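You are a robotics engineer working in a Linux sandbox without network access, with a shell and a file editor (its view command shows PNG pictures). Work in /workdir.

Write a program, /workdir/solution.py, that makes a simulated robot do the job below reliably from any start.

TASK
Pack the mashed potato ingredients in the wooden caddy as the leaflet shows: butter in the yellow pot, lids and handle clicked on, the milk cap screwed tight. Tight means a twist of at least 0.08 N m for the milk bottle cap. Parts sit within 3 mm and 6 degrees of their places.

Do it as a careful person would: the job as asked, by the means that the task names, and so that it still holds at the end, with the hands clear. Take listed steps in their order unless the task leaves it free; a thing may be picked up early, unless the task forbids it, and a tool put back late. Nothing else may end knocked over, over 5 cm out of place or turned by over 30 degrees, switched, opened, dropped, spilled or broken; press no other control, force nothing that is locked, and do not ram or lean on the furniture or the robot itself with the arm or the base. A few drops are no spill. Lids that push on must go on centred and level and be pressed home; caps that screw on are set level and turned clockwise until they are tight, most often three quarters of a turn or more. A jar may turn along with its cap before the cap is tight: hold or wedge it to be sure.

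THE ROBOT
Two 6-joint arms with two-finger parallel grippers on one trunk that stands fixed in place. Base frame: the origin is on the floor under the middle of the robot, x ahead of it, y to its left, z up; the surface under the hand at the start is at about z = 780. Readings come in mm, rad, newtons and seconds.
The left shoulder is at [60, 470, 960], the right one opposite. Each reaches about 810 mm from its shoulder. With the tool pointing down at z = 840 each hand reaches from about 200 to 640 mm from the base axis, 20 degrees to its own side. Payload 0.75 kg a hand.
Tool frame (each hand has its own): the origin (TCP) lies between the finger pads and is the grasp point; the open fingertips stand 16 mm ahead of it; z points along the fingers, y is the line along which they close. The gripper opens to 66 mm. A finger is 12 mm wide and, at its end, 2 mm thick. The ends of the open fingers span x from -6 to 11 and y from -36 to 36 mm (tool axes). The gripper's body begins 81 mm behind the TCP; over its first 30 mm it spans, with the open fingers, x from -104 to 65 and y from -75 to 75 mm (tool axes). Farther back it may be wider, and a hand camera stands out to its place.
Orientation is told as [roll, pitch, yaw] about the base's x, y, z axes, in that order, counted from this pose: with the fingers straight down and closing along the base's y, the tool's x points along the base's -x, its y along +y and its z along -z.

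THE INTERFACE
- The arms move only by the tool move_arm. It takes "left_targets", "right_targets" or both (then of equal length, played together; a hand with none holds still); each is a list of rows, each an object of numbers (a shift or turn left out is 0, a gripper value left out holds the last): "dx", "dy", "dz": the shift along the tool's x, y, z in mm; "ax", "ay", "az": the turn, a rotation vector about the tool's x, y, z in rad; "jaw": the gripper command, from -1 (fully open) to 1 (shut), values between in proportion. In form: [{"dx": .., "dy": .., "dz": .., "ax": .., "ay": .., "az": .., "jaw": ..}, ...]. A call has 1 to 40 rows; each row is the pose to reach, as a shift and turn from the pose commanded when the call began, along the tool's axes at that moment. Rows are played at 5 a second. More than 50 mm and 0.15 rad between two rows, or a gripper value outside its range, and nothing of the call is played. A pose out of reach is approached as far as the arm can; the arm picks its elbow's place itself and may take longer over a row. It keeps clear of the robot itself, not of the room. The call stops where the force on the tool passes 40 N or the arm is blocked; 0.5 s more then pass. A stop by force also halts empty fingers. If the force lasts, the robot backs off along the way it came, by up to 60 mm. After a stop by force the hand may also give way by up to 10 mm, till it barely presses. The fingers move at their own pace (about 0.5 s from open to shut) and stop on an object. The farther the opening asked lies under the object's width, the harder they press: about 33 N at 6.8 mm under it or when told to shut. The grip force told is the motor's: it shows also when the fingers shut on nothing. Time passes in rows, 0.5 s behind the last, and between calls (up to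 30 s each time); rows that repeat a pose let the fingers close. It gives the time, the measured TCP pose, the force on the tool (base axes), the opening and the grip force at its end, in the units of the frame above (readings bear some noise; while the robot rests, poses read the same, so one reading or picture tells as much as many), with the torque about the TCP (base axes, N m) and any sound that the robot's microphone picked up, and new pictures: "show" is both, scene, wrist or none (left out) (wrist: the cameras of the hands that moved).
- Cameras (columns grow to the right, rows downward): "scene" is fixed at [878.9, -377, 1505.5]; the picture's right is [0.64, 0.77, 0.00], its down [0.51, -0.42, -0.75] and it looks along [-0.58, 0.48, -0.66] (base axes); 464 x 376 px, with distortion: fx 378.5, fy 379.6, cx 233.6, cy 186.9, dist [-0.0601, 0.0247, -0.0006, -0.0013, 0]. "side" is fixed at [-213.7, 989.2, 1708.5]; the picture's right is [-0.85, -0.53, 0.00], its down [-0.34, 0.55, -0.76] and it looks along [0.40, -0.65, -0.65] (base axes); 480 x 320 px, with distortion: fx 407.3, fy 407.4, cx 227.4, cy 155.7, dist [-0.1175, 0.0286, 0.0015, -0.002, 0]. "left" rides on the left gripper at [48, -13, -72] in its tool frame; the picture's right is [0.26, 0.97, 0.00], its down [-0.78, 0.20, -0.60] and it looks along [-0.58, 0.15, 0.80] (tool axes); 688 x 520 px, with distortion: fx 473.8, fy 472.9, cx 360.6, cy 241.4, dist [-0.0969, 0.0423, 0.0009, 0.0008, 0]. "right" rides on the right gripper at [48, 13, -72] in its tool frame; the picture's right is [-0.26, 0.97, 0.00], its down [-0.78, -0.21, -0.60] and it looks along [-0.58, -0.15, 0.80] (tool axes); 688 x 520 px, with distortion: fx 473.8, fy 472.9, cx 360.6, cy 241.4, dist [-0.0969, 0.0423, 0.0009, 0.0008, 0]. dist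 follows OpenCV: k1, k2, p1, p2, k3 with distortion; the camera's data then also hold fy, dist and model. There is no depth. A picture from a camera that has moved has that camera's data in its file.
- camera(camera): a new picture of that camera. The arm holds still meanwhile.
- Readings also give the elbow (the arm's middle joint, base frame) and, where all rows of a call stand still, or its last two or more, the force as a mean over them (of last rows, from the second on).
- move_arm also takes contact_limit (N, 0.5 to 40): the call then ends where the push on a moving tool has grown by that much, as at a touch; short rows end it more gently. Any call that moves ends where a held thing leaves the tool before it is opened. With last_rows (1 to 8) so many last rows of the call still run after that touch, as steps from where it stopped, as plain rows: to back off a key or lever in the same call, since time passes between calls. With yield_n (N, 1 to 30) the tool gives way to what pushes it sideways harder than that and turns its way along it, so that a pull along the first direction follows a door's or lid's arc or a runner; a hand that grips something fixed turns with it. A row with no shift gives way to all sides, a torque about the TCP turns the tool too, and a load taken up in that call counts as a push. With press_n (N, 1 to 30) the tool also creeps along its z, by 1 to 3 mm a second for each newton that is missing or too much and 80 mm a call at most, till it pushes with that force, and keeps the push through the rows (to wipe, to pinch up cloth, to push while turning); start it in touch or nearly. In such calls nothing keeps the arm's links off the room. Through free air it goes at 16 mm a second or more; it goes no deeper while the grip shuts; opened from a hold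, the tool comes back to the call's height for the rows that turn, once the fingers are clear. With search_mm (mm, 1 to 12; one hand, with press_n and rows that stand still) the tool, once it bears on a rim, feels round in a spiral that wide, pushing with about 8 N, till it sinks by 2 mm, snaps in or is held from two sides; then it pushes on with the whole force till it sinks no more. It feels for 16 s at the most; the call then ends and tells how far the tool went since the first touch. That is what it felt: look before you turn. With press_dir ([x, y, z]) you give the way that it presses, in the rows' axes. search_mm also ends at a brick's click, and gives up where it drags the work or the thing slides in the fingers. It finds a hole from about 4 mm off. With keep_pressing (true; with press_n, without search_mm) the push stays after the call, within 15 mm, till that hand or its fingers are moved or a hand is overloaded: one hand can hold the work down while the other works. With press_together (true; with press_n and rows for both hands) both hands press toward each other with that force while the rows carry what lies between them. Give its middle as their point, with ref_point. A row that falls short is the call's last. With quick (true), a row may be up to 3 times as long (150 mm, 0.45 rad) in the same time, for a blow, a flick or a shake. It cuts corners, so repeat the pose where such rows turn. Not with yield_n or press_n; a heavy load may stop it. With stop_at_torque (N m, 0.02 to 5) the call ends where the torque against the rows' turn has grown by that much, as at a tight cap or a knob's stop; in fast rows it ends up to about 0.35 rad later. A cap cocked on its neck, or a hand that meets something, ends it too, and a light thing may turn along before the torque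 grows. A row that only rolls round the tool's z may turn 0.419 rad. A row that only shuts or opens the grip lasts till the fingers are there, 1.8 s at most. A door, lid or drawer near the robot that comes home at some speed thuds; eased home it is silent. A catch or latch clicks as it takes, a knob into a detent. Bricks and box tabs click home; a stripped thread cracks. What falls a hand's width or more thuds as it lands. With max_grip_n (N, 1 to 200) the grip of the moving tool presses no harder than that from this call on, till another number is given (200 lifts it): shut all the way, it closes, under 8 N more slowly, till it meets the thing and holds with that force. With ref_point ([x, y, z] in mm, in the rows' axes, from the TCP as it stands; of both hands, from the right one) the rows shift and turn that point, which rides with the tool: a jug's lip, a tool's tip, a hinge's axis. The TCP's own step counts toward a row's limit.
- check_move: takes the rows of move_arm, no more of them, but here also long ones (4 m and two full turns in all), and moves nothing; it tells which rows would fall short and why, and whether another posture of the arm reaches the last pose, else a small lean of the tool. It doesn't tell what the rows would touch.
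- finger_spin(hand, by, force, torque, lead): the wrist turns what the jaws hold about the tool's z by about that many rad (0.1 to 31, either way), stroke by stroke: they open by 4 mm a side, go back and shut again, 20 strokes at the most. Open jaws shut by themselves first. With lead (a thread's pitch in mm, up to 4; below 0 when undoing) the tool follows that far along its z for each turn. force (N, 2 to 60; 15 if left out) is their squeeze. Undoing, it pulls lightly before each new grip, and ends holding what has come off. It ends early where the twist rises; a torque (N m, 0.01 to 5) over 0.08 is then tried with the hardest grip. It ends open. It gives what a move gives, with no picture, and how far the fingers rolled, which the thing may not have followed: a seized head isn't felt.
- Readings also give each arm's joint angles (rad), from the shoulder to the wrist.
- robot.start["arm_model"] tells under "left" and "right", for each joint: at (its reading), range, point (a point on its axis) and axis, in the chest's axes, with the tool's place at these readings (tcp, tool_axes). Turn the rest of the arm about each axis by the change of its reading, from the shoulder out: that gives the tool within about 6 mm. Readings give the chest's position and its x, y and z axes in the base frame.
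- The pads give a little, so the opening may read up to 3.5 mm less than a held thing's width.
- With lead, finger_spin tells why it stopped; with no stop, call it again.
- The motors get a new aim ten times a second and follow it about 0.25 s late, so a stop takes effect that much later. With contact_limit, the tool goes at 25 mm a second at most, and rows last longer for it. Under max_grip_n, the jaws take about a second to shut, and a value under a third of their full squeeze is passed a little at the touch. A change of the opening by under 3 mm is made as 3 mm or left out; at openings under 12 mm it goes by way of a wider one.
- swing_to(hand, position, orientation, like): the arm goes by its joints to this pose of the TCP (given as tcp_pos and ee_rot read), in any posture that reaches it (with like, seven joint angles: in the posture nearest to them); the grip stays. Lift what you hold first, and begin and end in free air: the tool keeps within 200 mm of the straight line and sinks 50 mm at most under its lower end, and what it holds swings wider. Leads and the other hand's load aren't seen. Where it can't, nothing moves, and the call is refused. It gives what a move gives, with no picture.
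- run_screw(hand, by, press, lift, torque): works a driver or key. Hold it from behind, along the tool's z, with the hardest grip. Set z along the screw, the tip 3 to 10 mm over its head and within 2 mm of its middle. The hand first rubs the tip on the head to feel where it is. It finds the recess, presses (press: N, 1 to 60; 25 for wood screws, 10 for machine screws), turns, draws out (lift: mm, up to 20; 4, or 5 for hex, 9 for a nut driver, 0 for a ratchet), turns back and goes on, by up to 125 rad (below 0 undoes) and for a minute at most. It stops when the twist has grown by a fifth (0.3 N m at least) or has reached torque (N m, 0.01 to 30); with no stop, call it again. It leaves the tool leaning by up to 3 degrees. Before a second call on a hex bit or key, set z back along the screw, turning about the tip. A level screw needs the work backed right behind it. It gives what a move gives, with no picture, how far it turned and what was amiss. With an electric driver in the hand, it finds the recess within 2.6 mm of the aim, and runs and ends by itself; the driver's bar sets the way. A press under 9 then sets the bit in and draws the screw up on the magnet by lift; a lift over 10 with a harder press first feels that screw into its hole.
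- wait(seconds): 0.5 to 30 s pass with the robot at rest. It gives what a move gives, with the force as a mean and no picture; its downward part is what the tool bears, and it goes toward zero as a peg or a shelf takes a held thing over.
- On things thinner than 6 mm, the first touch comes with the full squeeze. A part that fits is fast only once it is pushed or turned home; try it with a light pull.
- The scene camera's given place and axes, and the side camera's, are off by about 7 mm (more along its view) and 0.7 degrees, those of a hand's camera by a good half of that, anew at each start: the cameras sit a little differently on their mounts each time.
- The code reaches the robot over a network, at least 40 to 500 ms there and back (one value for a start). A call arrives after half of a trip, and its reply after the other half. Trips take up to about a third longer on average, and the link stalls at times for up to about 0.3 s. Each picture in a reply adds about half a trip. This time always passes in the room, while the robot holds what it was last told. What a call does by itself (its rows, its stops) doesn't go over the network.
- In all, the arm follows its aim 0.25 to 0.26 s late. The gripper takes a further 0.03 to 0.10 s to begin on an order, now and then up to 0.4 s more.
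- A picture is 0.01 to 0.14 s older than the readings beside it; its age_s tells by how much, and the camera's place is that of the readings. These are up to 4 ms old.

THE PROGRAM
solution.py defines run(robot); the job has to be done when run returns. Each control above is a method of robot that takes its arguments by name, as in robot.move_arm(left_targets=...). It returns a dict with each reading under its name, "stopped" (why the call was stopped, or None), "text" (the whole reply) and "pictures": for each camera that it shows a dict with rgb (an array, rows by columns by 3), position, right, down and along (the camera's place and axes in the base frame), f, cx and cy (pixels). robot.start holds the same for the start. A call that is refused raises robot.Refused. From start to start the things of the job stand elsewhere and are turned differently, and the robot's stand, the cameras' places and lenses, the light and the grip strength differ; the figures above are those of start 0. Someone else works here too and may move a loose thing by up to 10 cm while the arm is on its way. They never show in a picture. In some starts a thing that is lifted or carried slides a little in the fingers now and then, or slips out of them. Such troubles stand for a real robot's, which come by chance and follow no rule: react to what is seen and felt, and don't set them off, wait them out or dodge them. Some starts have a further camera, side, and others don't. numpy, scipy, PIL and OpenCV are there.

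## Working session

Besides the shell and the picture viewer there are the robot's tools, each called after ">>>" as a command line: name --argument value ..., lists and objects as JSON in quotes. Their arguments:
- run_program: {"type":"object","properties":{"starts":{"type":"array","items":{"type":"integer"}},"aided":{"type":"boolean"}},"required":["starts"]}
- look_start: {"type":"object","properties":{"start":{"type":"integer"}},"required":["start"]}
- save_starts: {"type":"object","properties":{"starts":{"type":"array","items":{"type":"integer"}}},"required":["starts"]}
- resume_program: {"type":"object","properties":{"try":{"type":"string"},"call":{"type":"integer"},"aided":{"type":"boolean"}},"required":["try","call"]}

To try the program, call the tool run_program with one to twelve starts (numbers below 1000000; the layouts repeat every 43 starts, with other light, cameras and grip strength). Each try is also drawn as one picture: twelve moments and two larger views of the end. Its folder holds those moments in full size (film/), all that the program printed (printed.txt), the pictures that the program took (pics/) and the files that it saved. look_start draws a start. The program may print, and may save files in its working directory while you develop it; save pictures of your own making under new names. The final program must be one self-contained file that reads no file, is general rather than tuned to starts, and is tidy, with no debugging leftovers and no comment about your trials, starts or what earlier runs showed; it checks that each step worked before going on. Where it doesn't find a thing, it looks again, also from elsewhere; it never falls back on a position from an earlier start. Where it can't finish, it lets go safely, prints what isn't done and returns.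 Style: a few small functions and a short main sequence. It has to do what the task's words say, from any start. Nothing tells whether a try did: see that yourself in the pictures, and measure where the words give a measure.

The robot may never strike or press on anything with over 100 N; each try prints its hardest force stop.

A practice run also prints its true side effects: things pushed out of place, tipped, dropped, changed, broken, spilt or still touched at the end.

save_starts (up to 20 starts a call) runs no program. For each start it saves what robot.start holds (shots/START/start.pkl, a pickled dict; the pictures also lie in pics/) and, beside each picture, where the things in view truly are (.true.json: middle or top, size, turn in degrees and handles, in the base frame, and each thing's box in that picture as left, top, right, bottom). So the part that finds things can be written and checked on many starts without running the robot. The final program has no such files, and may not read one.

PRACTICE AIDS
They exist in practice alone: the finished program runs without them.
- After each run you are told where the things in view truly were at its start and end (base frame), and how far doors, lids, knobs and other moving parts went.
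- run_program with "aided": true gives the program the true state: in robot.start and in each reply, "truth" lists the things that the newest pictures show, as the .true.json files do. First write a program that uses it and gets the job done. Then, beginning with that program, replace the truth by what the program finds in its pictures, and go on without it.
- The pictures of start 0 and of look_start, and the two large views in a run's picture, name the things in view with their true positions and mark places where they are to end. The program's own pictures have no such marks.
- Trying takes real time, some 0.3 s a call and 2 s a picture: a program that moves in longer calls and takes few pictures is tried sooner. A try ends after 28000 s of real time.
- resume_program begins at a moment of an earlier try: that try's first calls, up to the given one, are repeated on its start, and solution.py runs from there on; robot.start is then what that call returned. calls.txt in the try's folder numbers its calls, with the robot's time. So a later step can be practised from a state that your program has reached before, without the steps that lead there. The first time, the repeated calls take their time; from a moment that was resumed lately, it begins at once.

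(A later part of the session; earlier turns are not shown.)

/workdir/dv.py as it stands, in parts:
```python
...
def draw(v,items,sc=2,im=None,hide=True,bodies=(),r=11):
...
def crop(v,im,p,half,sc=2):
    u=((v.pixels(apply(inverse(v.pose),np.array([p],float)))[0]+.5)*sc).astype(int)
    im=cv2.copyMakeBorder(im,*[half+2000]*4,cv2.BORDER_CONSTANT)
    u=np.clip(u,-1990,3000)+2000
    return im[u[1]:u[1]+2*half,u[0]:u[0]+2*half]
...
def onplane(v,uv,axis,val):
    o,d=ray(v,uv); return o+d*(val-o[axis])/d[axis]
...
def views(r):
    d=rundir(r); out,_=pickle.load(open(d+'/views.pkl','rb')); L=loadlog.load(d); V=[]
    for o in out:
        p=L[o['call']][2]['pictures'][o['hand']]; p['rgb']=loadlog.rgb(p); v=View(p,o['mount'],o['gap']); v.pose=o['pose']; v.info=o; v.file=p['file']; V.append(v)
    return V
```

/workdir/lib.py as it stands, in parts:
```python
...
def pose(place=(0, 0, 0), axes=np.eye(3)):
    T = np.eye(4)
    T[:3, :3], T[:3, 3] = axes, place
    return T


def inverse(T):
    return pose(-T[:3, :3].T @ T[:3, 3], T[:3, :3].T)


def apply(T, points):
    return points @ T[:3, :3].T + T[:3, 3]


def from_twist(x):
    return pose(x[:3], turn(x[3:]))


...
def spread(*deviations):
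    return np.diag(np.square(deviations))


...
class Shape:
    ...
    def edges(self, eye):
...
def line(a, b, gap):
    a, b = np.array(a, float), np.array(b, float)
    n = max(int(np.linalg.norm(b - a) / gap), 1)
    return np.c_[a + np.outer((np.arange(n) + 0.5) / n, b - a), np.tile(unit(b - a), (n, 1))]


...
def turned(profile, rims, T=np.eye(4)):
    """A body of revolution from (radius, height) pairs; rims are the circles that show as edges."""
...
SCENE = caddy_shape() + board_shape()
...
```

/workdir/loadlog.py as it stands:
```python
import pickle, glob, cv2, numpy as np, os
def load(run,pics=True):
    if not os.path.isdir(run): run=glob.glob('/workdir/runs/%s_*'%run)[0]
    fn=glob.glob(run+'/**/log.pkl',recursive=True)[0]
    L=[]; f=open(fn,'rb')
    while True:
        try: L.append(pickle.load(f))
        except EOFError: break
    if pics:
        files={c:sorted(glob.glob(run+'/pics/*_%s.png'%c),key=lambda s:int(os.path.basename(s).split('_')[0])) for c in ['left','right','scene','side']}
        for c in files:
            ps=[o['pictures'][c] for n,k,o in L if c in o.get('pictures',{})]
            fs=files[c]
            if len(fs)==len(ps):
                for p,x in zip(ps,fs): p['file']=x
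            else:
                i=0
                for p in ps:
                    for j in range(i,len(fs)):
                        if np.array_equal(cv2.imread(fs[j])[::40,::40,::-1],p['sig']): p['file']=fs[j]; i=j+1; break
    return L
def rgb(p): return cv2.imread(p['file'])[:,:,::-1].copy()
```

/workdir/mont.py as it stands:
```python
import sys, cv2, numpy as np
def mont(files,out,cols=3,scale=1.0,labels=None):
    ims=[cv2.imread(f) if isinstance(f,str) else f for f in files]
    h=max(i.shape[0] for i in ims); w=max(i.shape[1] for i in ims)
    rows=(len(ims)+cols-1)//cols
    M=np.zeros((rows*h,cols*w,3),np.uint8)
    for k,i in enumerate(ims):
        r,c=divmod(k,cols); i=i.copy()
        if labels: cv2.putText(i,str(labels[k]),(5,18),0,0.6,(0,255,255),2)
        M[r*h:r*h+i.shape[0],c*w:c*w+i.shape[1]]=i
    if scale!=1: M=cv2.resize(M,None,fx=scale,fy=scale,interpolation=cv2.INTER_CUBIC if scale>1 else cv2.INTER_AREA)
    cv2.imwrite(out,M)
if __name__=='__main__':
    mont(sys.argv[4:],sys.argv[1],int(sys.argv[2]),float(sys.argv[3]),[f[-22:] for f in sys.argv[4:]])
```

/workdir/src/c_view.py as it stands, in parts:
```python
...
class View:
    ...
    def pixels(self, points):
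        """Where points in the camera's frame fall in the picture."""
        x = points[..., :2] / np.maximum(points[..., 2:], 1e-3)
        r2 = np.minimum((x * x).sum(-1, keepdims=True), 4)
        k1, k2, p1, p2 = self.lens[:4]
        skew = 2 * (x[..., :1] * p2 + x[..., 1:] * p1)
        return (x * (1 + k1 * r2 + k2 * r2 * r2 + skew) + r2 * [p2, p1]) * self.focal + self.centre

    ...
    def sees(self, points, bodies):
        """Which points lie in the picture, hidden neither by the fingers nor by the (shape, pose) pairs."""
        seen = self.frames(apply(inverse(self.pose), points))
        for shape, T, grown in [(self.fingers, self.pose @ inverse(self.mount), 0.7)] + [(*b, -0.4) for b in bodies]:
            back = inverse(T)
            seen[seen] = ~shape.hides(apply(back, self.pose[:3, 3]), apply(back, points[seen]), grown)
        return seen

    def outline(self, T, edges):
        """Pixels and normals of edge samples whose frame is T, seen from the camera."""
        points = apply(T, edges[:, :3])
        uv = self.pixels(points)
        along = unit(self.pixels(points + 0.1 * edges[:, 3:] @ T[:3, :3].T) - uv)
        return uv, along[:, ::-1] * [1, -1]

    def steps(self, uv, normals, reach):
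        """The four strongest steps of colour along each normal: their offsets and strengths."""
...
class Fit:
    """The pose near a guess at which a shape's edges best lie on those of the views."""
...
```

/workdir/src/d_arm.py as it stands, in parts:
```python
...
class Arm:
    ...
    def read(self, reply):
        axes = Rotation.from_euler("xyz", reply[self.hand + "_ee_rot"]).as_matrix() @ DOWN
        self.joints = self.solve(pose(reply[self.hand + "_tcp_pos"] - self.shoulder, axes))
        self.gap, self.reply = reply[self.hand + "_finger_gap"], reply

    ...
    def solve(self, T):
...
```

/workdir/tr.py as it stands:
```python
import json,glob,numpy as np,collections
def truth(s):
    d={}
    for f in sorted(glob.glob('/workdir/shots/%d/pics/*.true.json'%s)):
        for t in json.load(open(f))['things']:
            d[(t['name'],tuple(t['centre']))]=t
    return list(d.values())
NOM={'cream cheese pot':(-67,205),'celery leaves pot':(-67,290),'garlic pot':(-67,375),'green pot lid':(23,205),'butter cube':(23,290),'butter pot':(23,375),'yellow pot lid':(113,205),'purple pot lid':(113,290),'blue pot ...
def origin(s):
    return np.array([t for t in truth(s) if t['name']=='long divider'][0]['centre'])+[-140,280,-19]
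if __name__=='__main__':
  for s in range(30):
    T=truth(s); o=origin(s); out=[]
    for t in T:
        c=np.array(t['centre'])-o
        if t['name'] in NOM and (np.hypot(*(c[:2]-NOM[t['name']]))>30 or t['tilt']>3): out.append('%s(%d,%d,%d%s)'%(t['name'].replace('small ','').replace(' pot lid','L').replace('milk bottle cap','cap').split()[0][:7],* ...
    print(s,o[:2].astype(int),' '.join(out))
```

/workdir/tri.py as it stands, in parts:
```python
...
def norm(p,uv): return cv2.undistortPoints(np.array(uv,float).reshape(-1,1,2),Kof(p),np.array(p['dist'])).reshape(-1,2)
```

View /workdir/v/a.png

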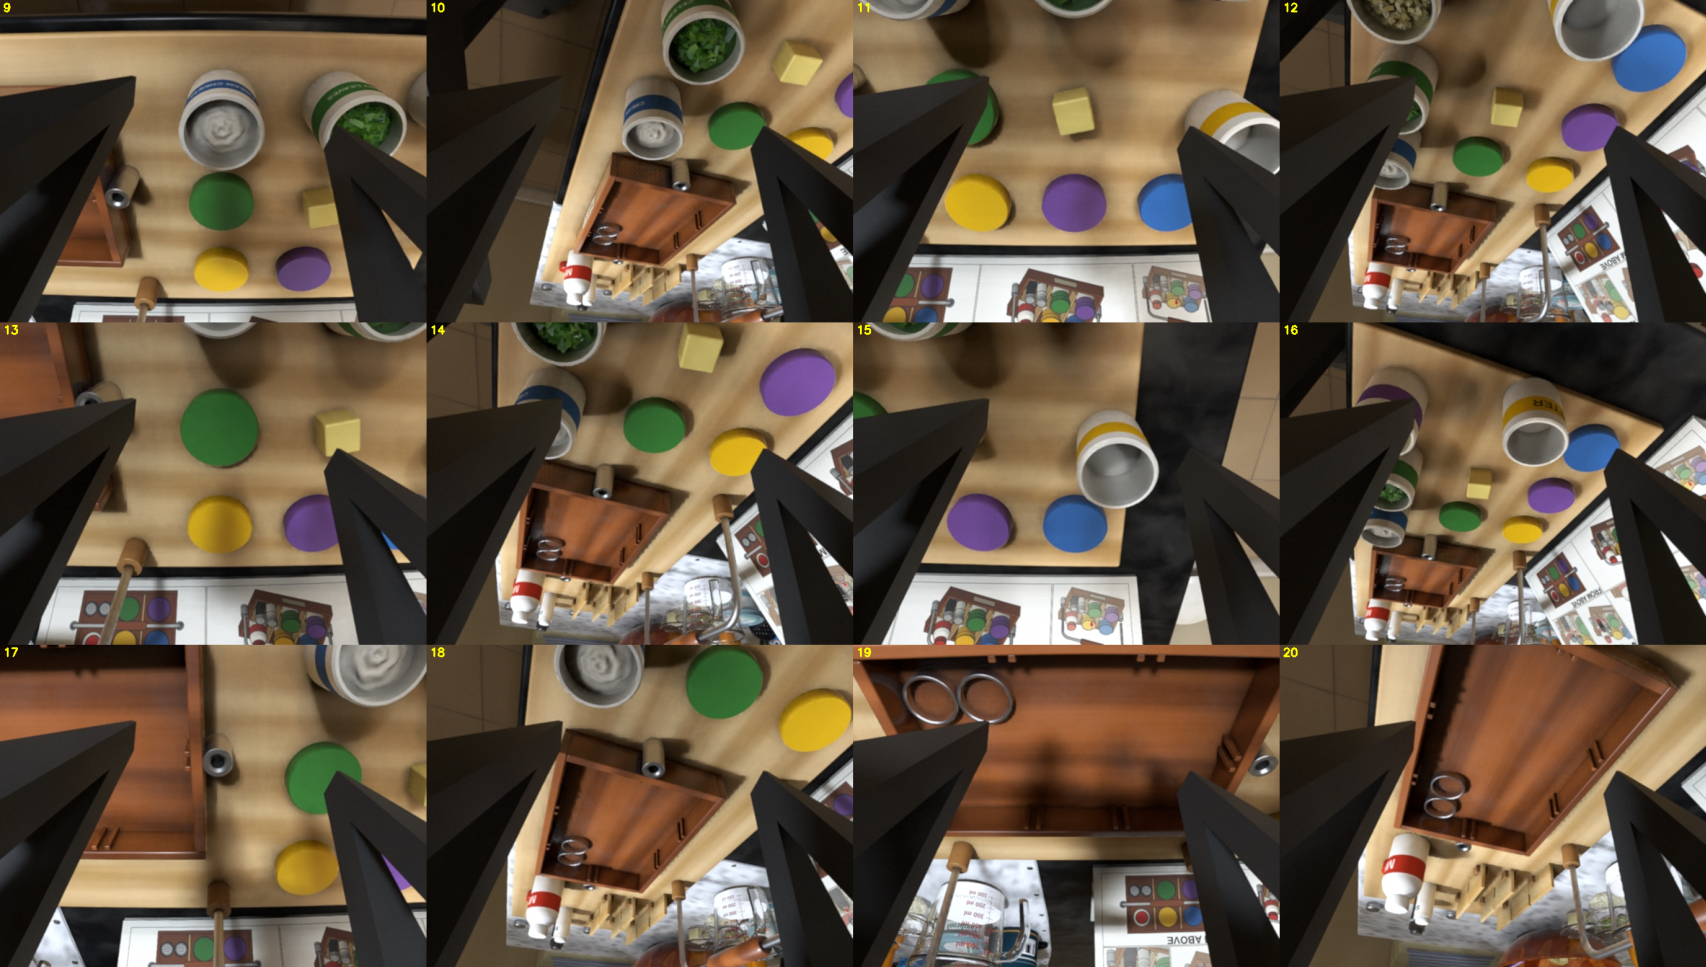

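View /workdir/v/b.png

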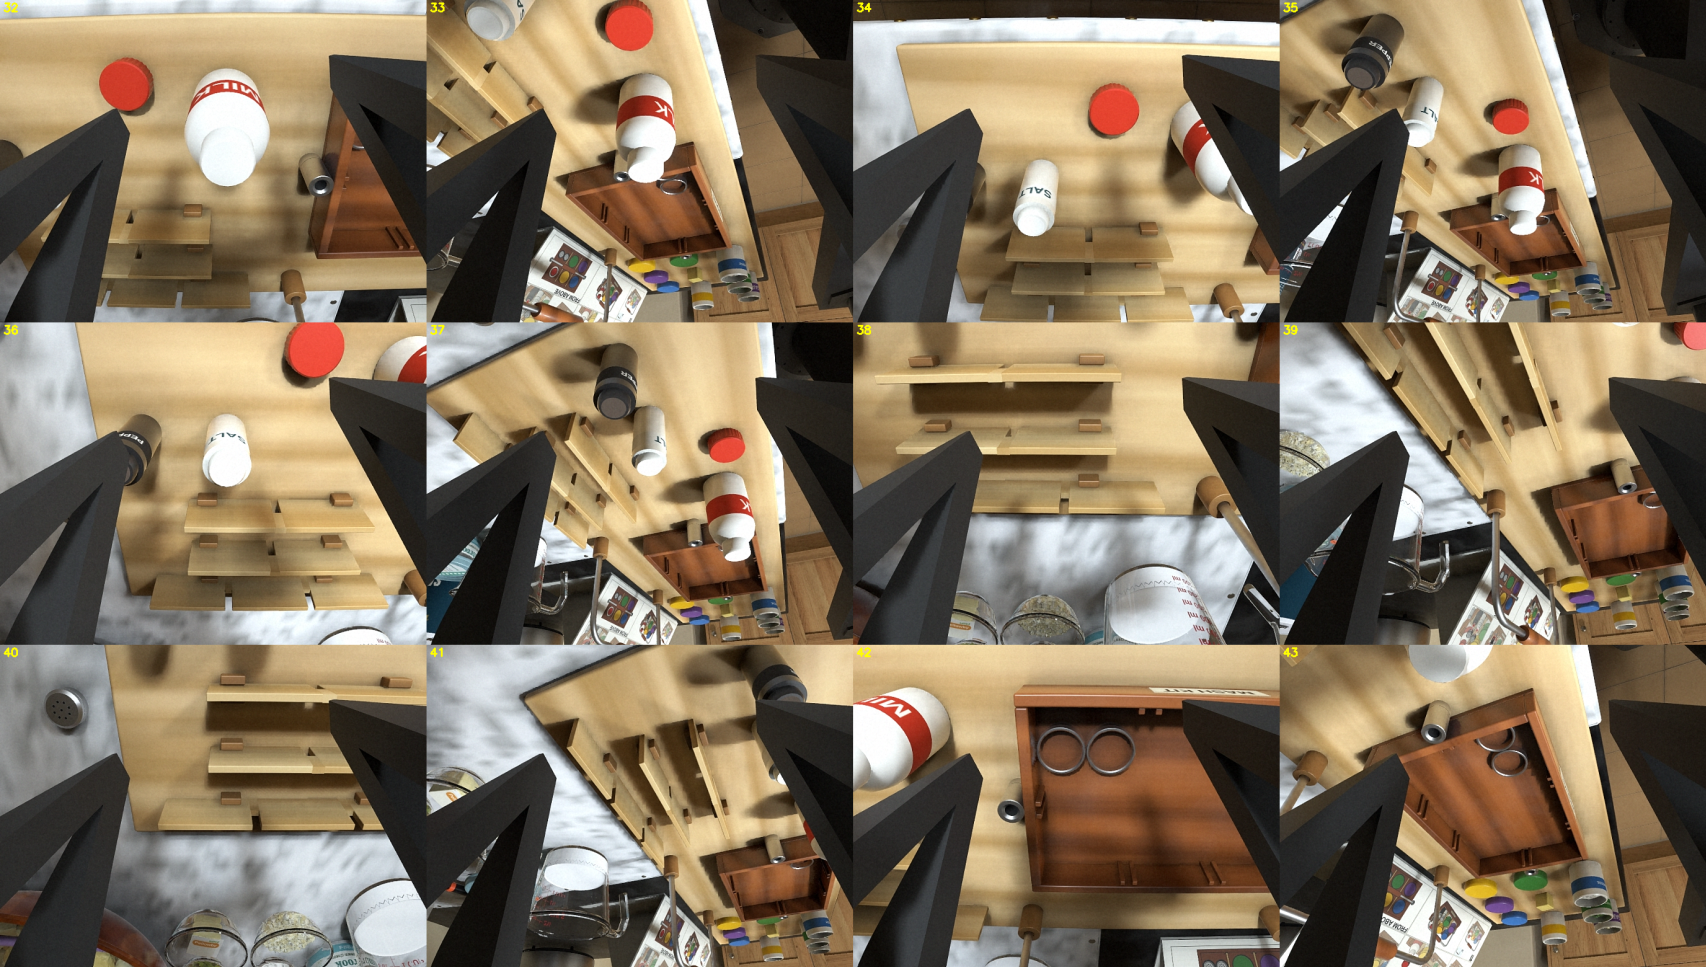

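View /workdir/v/c.png

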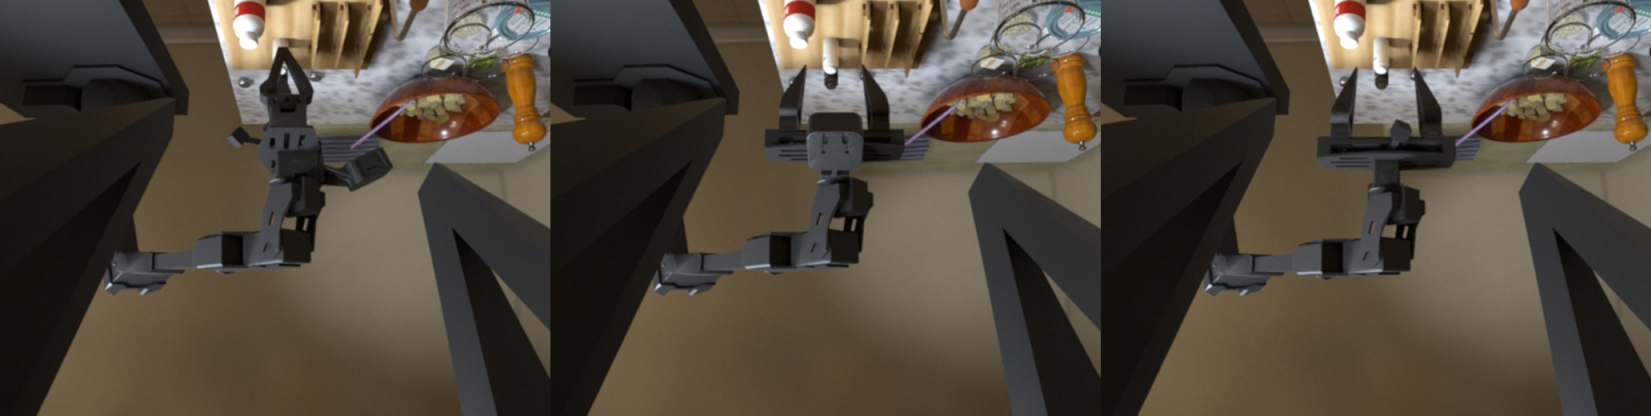

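```bash
cd /workdir && cat >> dv.py <<'E'
def ortho(v,T,xr,yr,sc=4,step=10,gam=0.6):
    """rectify the picture on the plane z=0 of frame T, with a labelled grid"""
    xs=np.arange(xr[0],xr[1],1/sc); ys=np.arange(yr[1],yr[0],-1/sc)
    G=np.stack([*np.meshgrid(xs,ys),np.zeros((len(ys),len(xs)))],-1)
    uv=v.pixels(apply(inverse(v.pose)@T,G)).astype(np.float32)
    im=(255*(cv2.remap(v.rgb[:,:,::-1].copy(),uv,None,cv2.INTER_CUBIC)/255.)**gam).astype(np.uint8); o=im.copy()
    for x in range(int(np.ceil(xr[0]/step))*step,xr[1],step):
        u=int((x-xr[0])*sc); cv2.line(o,(u,0),(u,len(ys)),(255,255,0),1)
    for y in range(int(np.ceil(yr[0]/step))*step,yr[1],step):
        u=int((yr[1]-y)*sc); cv2.line(o,(0,u),(len(xs),u),(255,255,0),1)
    im=cv2.addWeighted(im,.75,o,.25,0)
    for x in range(int(np.ceil(xr[0]/step))*step,xr[1],step): cv2.putText(im,str(x),(int((x-xr[0])*sc)-10,len(ys)-4),0,.38,(0,255,255),1)
    for y in range(int(np.ceil(yr[0]/step))*step,yr[1],step): cv2.putText(im,str(y),(1,int((yr[1]-y)*sc)+4),0,.38,(0,255,255),1)
    return im
E
python3 - <<'E'
from dv import *
V=views('009_start6')
XZ=pose(axes=np.array([X,-Z,Y]).T); YZ=pose(axes=np.array([Y,-Z,-X]).T)
a=ortho(V[-3],V[-3].info['tools'][1]@XZ,(-130,110),(-25,260),2.6,20)
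b=ortho(V[-2],V[-2].info['tools'][1]@YZ,(-100,100),(-25,260),2.6,20)
c=ortho(V[-1],V[-1].info['tools'][1]@YZ,(-100,100),(-25,260),2.6,20)
cv2.imwrite('v/a.png',np.hstack([a,b,c]))
E
```

```text
(no output)
```

View /workdir/v/a.png

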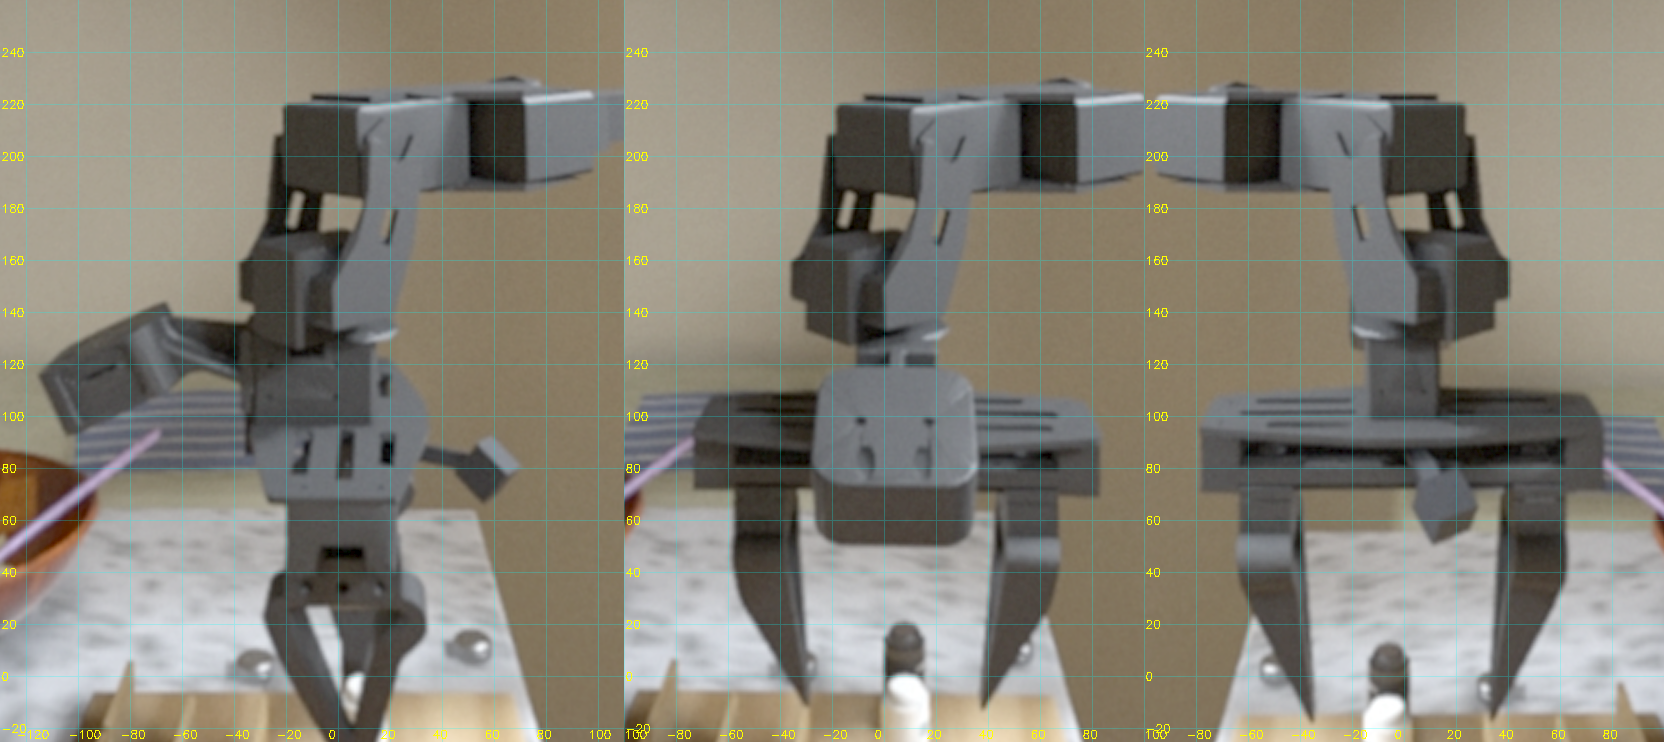

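```bash
cd /workdir && cat >> dv.py <<'E'
def stack(v,p,half,sc):
    """crop around a world point, upright, returns image and mapping"""
    u=v.pixels(apply(inverse(v.pose),np.array([p],float)))[0]
    return u
def zoom(v,p,half,sc,items=(),gam=0.8):
    im=cv2.resize((255*(v.rgb[:,:,::-1]/255.)**gam).astype(np.uint8),None,fx=sc,fy=sc,interpolation=cv2.INTER_CUBIC)
    if items: im=draw(v,items,sc,im,r=14)
    return crop(v,im,p,half,sc)[::-1,::-1].copy()
E
python3 - <<'E'
from dv import *
V=views('009_start6'); W=views('009_start14')
ims=[zoom(V[15],(35,401,28),210,2.5),zoom(V[16],(35,401,28),210,3),zoom(V[9],(-67,205,28),210,2.5),zoom(V[14],(23,205,6),210,3.5),
zoom(V[33],(-57,-195,45),210,2.1),zoom(V[35],(-57,-195,45),210,2.5),zoom(V[35],(-12,-320,30),210,3),zoom(V[35],(-12,-382,30),210,3),
zoom(V[35],(-72,-265,7),210,5),zoom(V[40],(50,-455,-6),210,5),zoom(V[42],(-37,-74,15),210,2.2),zoom(V[17],(0,120,30),210,4)]
mont(ims,'v/a.png',4)
E
```

```text
(no output)
```

View /workdir/v/a.png

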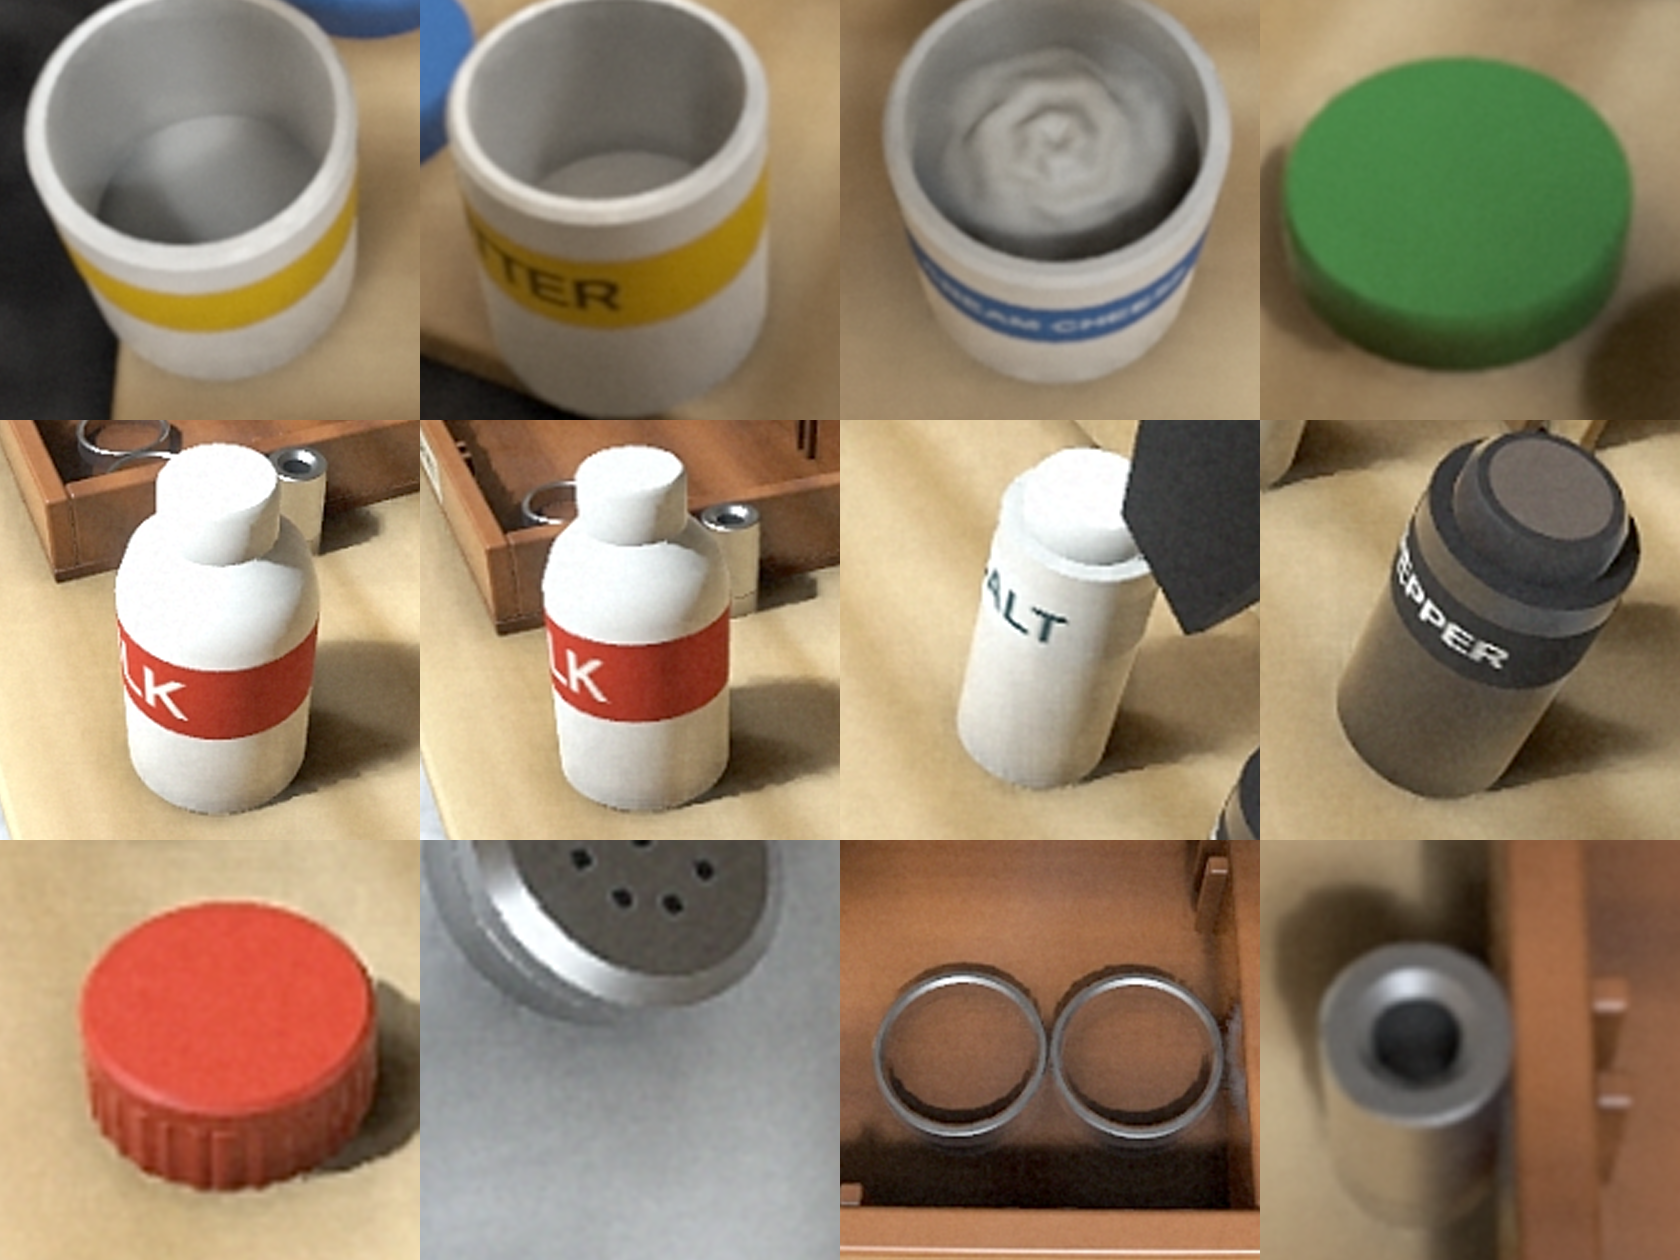

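```bash
cd /workdir && cat >> dv.py <<'E'
def pfit(make,p,insts,widths=(4,3,2,1.5,1,1),verbose=True,dof=(0,1)):
    """make(p)->Shape; insts: list of [T,views,bodies]; fits p and the poses' dof"""
    keys=list(p); p=dict(p); p0=dict(p)
    for w in widths:
        n=len(keys); N=n+len(dof)*len(insts); H=np.eye(N)*0.05; g=np.zeros(N); sh=make(p); alt=[make({**p,k:p[k]+.01}) for k in keys]; ms=[]
        for i,(T,vs,bodies) in enumerate(insts):
            for v in vs:
                eye=apply(inverse(T),v.pose[:3,3]); E=sh.edges(eye); seen=v.sees(apply(T,E[:,:3]),[(sh,T)]+bodies)
                if seen.sum()<5: continue
                own=inverse(v.pose)@T; uv,nr=v.outline(own,E[seen]); off,st=v.steps(uv,nr,int(2+1.8*w))
                mer=np.minimum(st/.1,1)**2*np.exp(-.5*(off/w)**2); k=np.arange(len(uv)),mer.argmax(1); r=off[k]; m=mer[k]; ms.append(m)
                J=np.zeros((len(uv),N))
                for j,s2 in enumerate(alt):
                    E2=s2.edges(eye)
                    if len(E2)==len(E): J[:,j]=((v.pixels(apply(own,E2[seen,:3]))-uv)*nr).sum(1)*100
                for j,d in enumerate(dof):
                    e=1e-2 if d<3 else 1e-4
                    J[:,n+i*len(dof)+j]=((v.pixels(apply(own@from_twist(np.eye(6)[d]*e),E[seen,:3]))-uv)*nr).sum(1)/e
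                Wt=J.T*m/(w*w+2*r*r); H+=Wt@J; g+=Wt@r
        x=np.linalg.solve(H+np.eye(N)*.3,g)
        for j,k in enumerate(keys): p[k]+=x[j]
        for i,it in enumerate(insts):
            t=np.zeros(6); t[list(dof)]=x[n+i*len(dof):n+(i+1)*len(dof)]; it[0]=it[0]@from_twist(t)
    sd=np.sqrt(np.diag(np.linalg.inv(H)))
    if verbose: print(' '.join('%s=%.1f(%.1f)'%(k,p[k],sd[j]) for j,k in enumerate(keys)),'q=%.2f'%np.concatenate(ms).mean())
    return p
E
cat > m1.py <<'E'
from dv import *
import tr
V=[v for v in views('009_start6') if v.info['tag'] in('close','survey') and v.info['quality'][0]>.6]; W=[v for v in views('009_start14') if v.info['tag'] in('close','survey') and v.info['quality'][0]>.6]
def insts(key,h):
    out=[]
    for s,vs in((6,V),(14,W)):
        for t in tr.truth(s):
            if key(t['name']):
                c=np.array(t['centre'])-tr.origin(s); c[2]=0 if c[2]-h/2>-5 else -12
                out.append([pose(c),[v for v in vs if np.linalg.norm(v.pose[:3,3]-c)<360],[]])
    return out
def pot(p): return turned([(p['r'],0),(p['r'],p['zc']),(p['rt'],p['h'])],[(p['r'],p['z0']),(p['r'],p['b0']),(p['r'],p['b1']),(p['r'],p['zc']),(p['ri'],p['h'])])
def lid(p): return turned([(p['r'],0),(p['r'],p['h'])],[(p['r'],p['z0']),(p['r'],p['h'])])
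def milk(p): return turned([(p['r'],0),(p['r'],60),(p['r1'],67),(p['r2'],72),(p['rn'],75),(p['rn'],p['h'])],[(p['r'],p['z0']),(p['r'],p['b0']),(p['r'],p['b1']),(p['rn'],p['h'])])
def shaker(p): return turned([(p['r'],0),(p['r'],p['zs']),(p['rn'],p['zs']),(p['rn'],p['zc']),(p['rt'],p['h'])],[(p['r'],p['z0']),(p['r'],p['zs']),(p['rt'],p['h'])])
ims=[]
for f,p,I in [(pot,dict(r=25,zc=54,rt=23.5,h=56,z0=1,b0=19,b1=42,ri=21.5),insts(lambda n:n.endswith('pot'),56)),(lid,dict(r=28,h=12.5,z0=0),insts(lambda n:'lid' in n,13)),(lid,dict(r=17.4,h=15,z0=0),insts(lambda n:'cap' in n,15)),
  (milk,dict(r=24,r1=22,r2=17,rn=13.5,h=91,z0=1,b0=25,b1=51),insts(lambda n:'small' in n,91)),(shaker,dict(r=14,zs=55,rn=11.5,zc=61.5,rt=10.5,h=63,z0=0.5),insts(lambda n:'shaker' in n,63))]:
    p=pfit(f,p,I)
    for T,vs,_ in I[:1]+I[-1:]:
        vs=sorted(vs,key=lambda v:-v.sees(apply(T,f(p).edges(apply(inverse(T),v.pose[:3,3]))[:,:3]),[]).mean()/np.linalg.norm(v.pose[:3,3]-T[:3,3])*np.linalg.norm(v.pose[:2,3]-T[:2,3])**.5)
        v=vs[0]; c=T[:3,3]+Z*p['h']/2
        ims.append(zoom(v,c,170,round(np.linalg.norm(v.pose[:3,3]-c)/473*300/np.hypot(p['h']*.8,2*p['r']),1),[(f(p),T)]))
mont(ims,'v/a.png',5)
E
python3 m1.py
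```

```text
r=24.7(0.0) zc=52.8(0.1) rt=23.3(0.2) h=56.6(0.1) z0=0.3(0.2) b0=15.7(0.3) b1=40.9(0.1) ri=21.7(0.0) q=0.35
r=27.8(0.0) h=11.2(0.0) z0=-0.1(0.1) q=0.65
r=17.3(0.0) h=13.0(0.1) z0=0.1(0.2) q=0.81
r=23.9(0.0) r1=21.6(0.2) r2=19.3(0.5) rn=12.9(0.0) h=90.2(0.1) z0=1.6(0.1) b0=22.7(0.6) b1=50.2(0.1) q=0.55
r=14.0(0.0) zs=55.3(0.1) rn=11.6(0.3) zc=59.2(0.8) rt=10.1(0.1) h=62.1(0.1) z0=0.5(0.1) q=0.64
```

View /workdir/v/a.png

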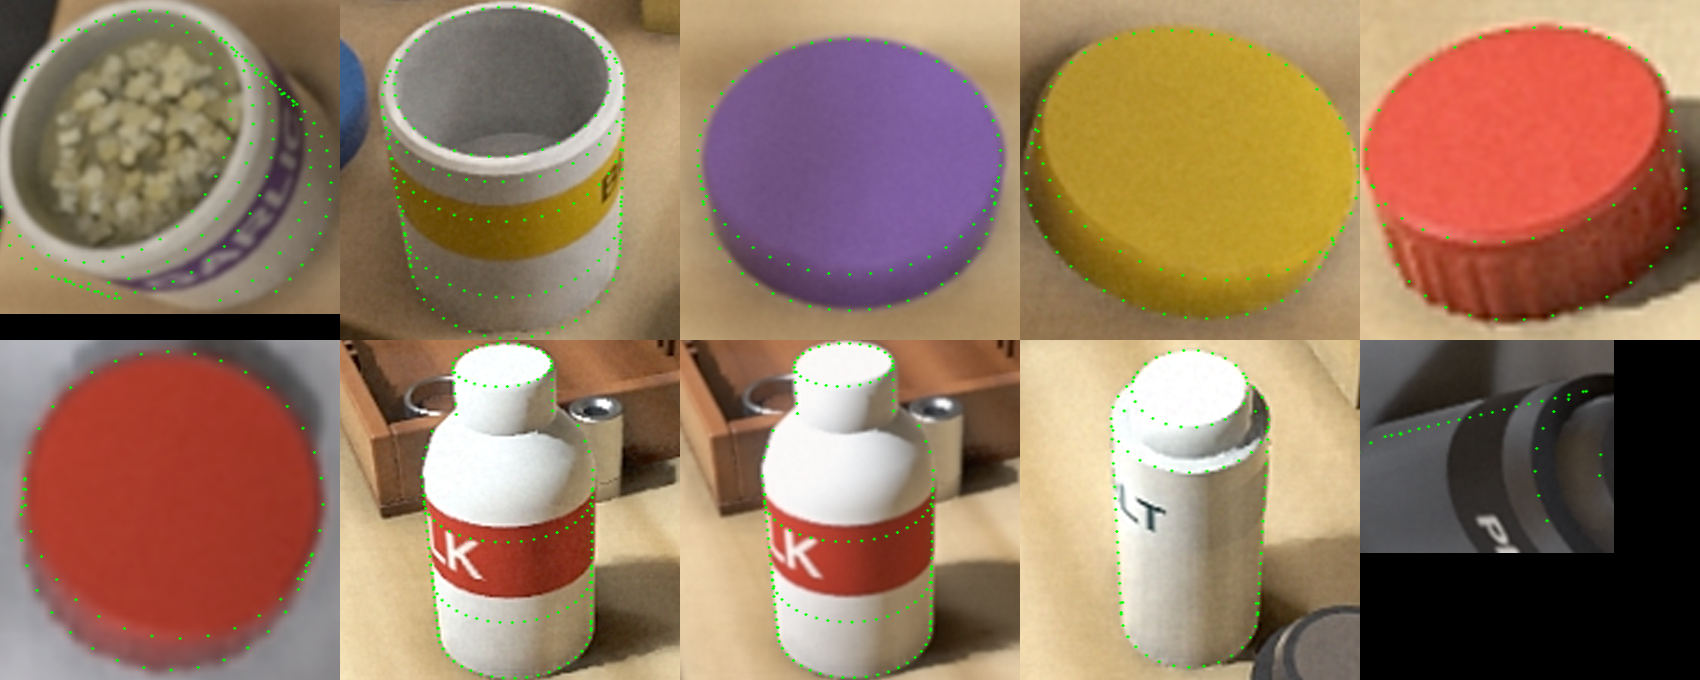

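```bash
cd /workdir && python3 - <<'E'
s=open('m1.py').read()
s=s.replace("b0=19,b1=42","b0=29,b1=46").replace("b0=25,b1=51","b0=32,b1=56")
s=s.replace("def lid(p): return turned([(p['r'],0),(p['r'],p['h'])],[(p['r'],p['z0']),(p['r'],p['h'])])","def lid(p): return turned([(p['r'],0),(p['r'],p['h']-1),(p['rt'],p['h'])],[(p['r'],p['z0']),(p['rt'],p['h'])])")
s=s.replace("dict(r=28,h=12.5,z0=0)","dict(r=28,rt=27,h=12,z0=0)").replace("dict(r=17.4,h=15,z0=0)","dict(r=17.4,rt=16.5,h=14,z0=0)")
s=s.replace("ims=[]\n","""ims=[]
def top(p): return turned([(p['r'],0),(p['r'],p['zc']),(p['rt'],p['h'])],[(p['r'],p['z0']),(p['r'],p['zc']),(p['rt'],p['h'])])
c=onplane(V[[v.file for v in V].index(views('009_start6')[40].file)],(107,101),2,-1); c[2]=-12; print(c)
TOPS=[[pose(c),[v for v in V if np.linalg.norm(v.pose[:3,3]-c)<420],[]]]
""").replace("for f,p,I in [","for f,p,I in [(top,dict(r=14.5,zc=9,rt=12,h=11,z0=0),TOPS),")
open('m1.py','w').write(s)
E
python3 m1.py; python3 - <<'E'
from dv import *
V=views('009_start6')
YZ=lambda x:pose([x,0,0],np.array([Y,Z,X]).T)
XZ=lambda y:pose([0,y,0],np.array([X,Z,-Y]).T)
a=ortho(V[36],YZ(47.5),(-400,-160),(-10,50),7,10,.9)
b=ortho(V[36],YZ(137.5),(-400,-160),(-10,50),7,10,.9)
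c=ortho(V[42],YZ(68.5),(-120,120),(0,45),7,10,.7)
cv2.imwrite('v/b.png',np.vstack([a,b,c]))
E
```

```text
[  65.82 -453.57  -12.  ]
r=14.3(0.1) zc=6.8(0.3) rt=13.2(0.1) h=9.9(0.3) z0=1.4(0.4) q=0.54
r=24.5(0.0) zc=52.8(0.1) rt=23.0(0.3) h=56.3(0.1) z0=0.3(0.2) b0=27.6(0.1) b1=44.1(0.1) ri=21.7(0.0) q=0.39
r=27.5(0.0) rt=27.8(4.5) h=11.2(0.0) z0=-0.4(0.1) q=0.65
r=17.0(0.1) rt=17.4(0.0) h=13.0(0.1) z0=-0.4(0.2) q=0.82
r=24.1(0.0) r1=21.6(0.2) r2=18.9(0.5) rn=12.8(0.1) h=90.2(0.1) z0=1.7(0.1) b0=32.2(0.1) b1=55.0(0.1) q=0.74
r=14.0(0.0) zs=55.3(0.1) rn=11.6(0.3) zc=59.2(0.8) rt=10.1(0.1) h=62.1(0.1) z0=0.5(0.1) q=0.64
```

View /workdir/v/b.png

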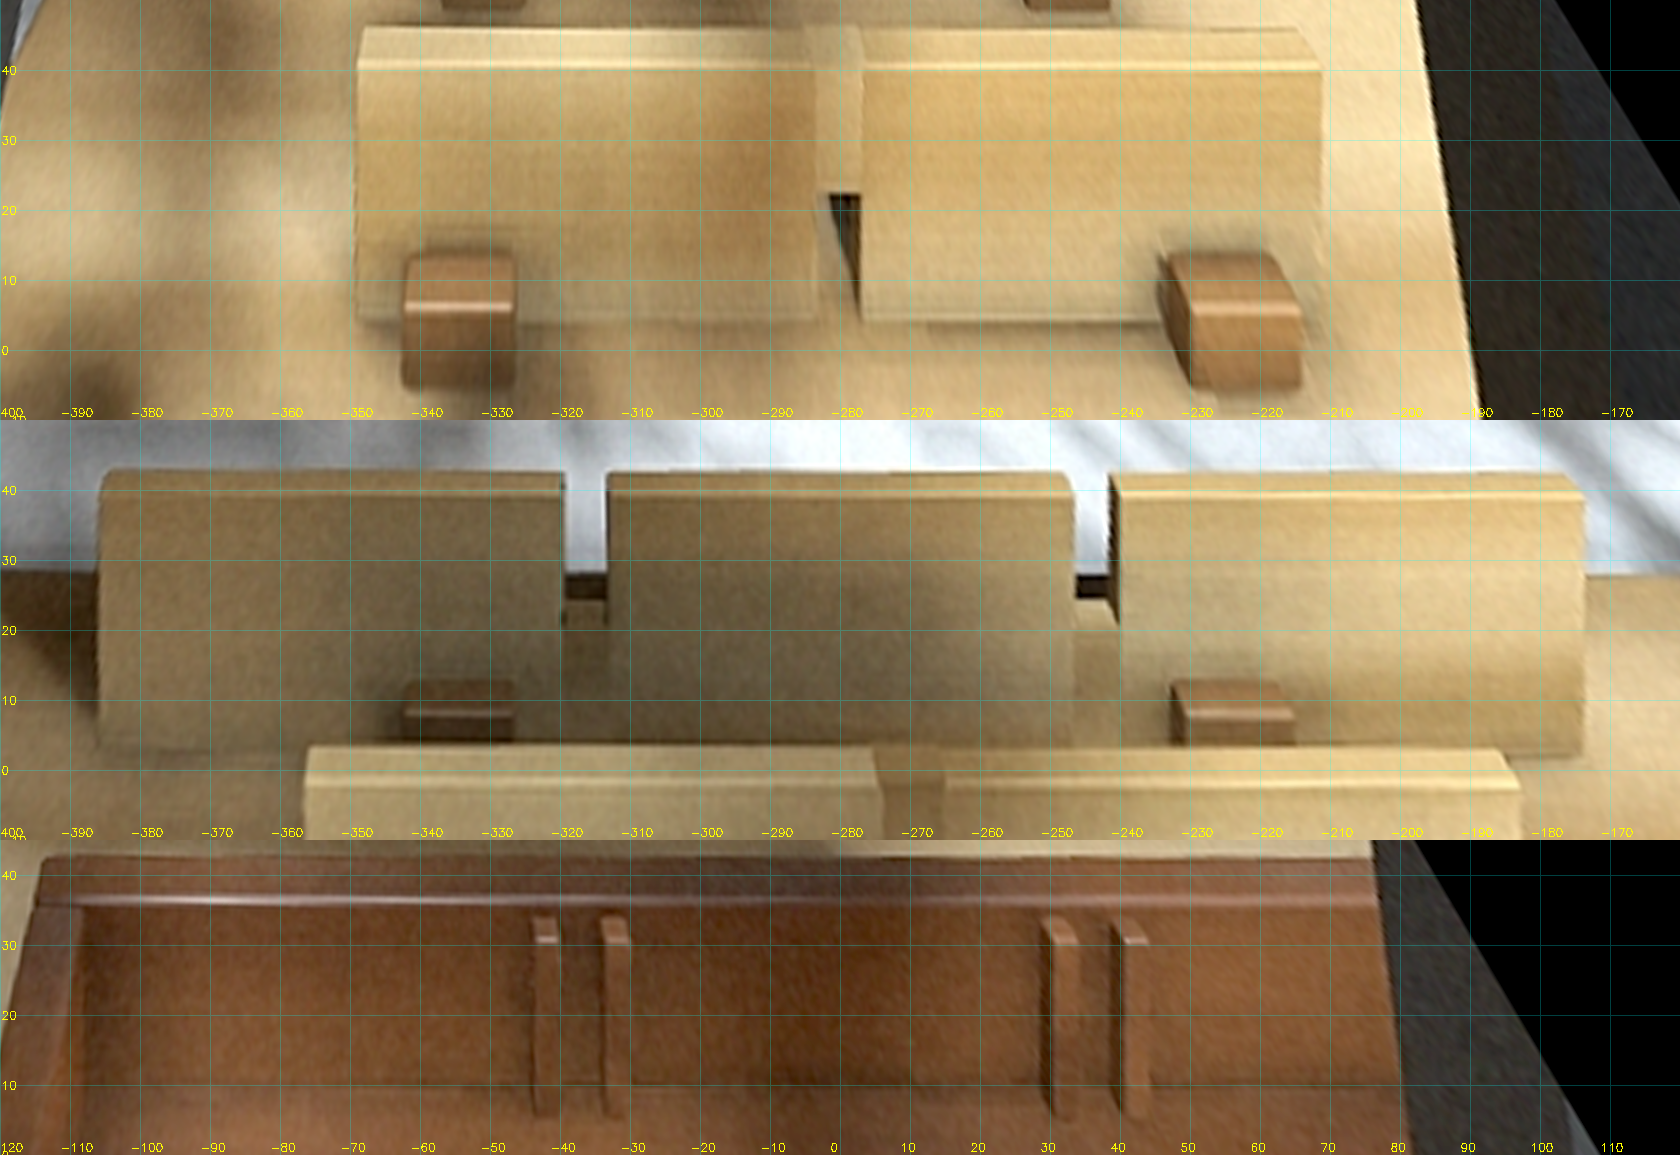

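```bash
cd /workdir && cat > m2.py <<'E'
exec(open('m1.py').read().split('ims=[]')[0])
p=dict(r=24.7,zc=52.8,rt=23.3,h=56.3,z0=.3,b0=27.6,b1=44.1,ri=21.7); S=pot(p)
I=insts(lambda n:n.endswith('pot'),56); ims=[]
for T,vs,_ in I:
    f=Fit(S,T,spread(3,3,.1,1e-3,1e-3,1e-3),vs,widths=(6,4,2,1)); print(T[:3,3],f.pose[:3,3]-T[:3,3],round(f.quality,2),[ (round(g.quality,2),g.count) for g in [Fit(S,f.pose,spread(.1,.1,.1,1e-3,1e-3,1e-3),[v],widths=(1,)) for v in vs] if g.count>50])
for v in V[:12]:
    ims.append(draw(v,[(S,T) for T,_,_ in I[:4]]+[(SCENE,np.eye(4),(0,255,255))],1,r=9))
mont(ims[:6],'v/a.png',3,.8)
E
python3 m2.py | sed 's/np.float64//g'
```

```text
[-76. 370.   0.] [ 3.18 -0.74 -0.05] 0.6 [((0.73), 185), ((0.64), 183), ((0.44), 53), ((0.68), 97)]
[-67. 290.   0.] [ 3.   -1.07 -0.06] 0.57 [((0.67), 182), ((0.65), 141), ((0.49), 148), ((0.63), 113), ((0.61), 55), ((0.45), 52), ((0.72), 88)]
[-67. 205.   0.] [ 2.71 -0.64 -0.08] 0.56 [((0.66), 182), ((0.65), 185), ((0.58), 180), ((0.67), 174), ((0.23), 53), ((0.56), 85), ((0.69), 109), ((0.6), 87), ((0.3), 81)]
[ 35. 401.   0.] [ 2.17 -0.52  0.05] 0.49 [((0.57), 181), ((0.26), 79), ((0.55), 77), ((0.43), 176), ((0.69), 173)]
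[-67. 375.   0.] [ 2.4  -0.43 -0.03] 0.63 [((0.78), 187), ((0.65), 185), ((0.36), 53), ((0.7), 112)]
[-67. 290.   0.] [ 2.45 -0.9  -0.11] 0.63 [((0.76), 183), ((0.68), 109), ((0.59), 148), ((0.64), 108), ((0.69), 107)]
[-67. 205.   0.] [ 2.34 -0.64 -0.11] 0.61 [((0.67), 182), ((0.75), 183), ((0.66), 180), ((0.68), 174), ((0.32), 62), ((0.65), 105), ((0.7), 109), ((0.71), 85), ((0.4), 75)]
[ 35. 387.   0.] [ 2.04 -0.1   0.02] 0.6 [((0.59), 182), ((0.57), 84), ((0.68), 118), ((0.67), 175), ((0.7), 175)]
```

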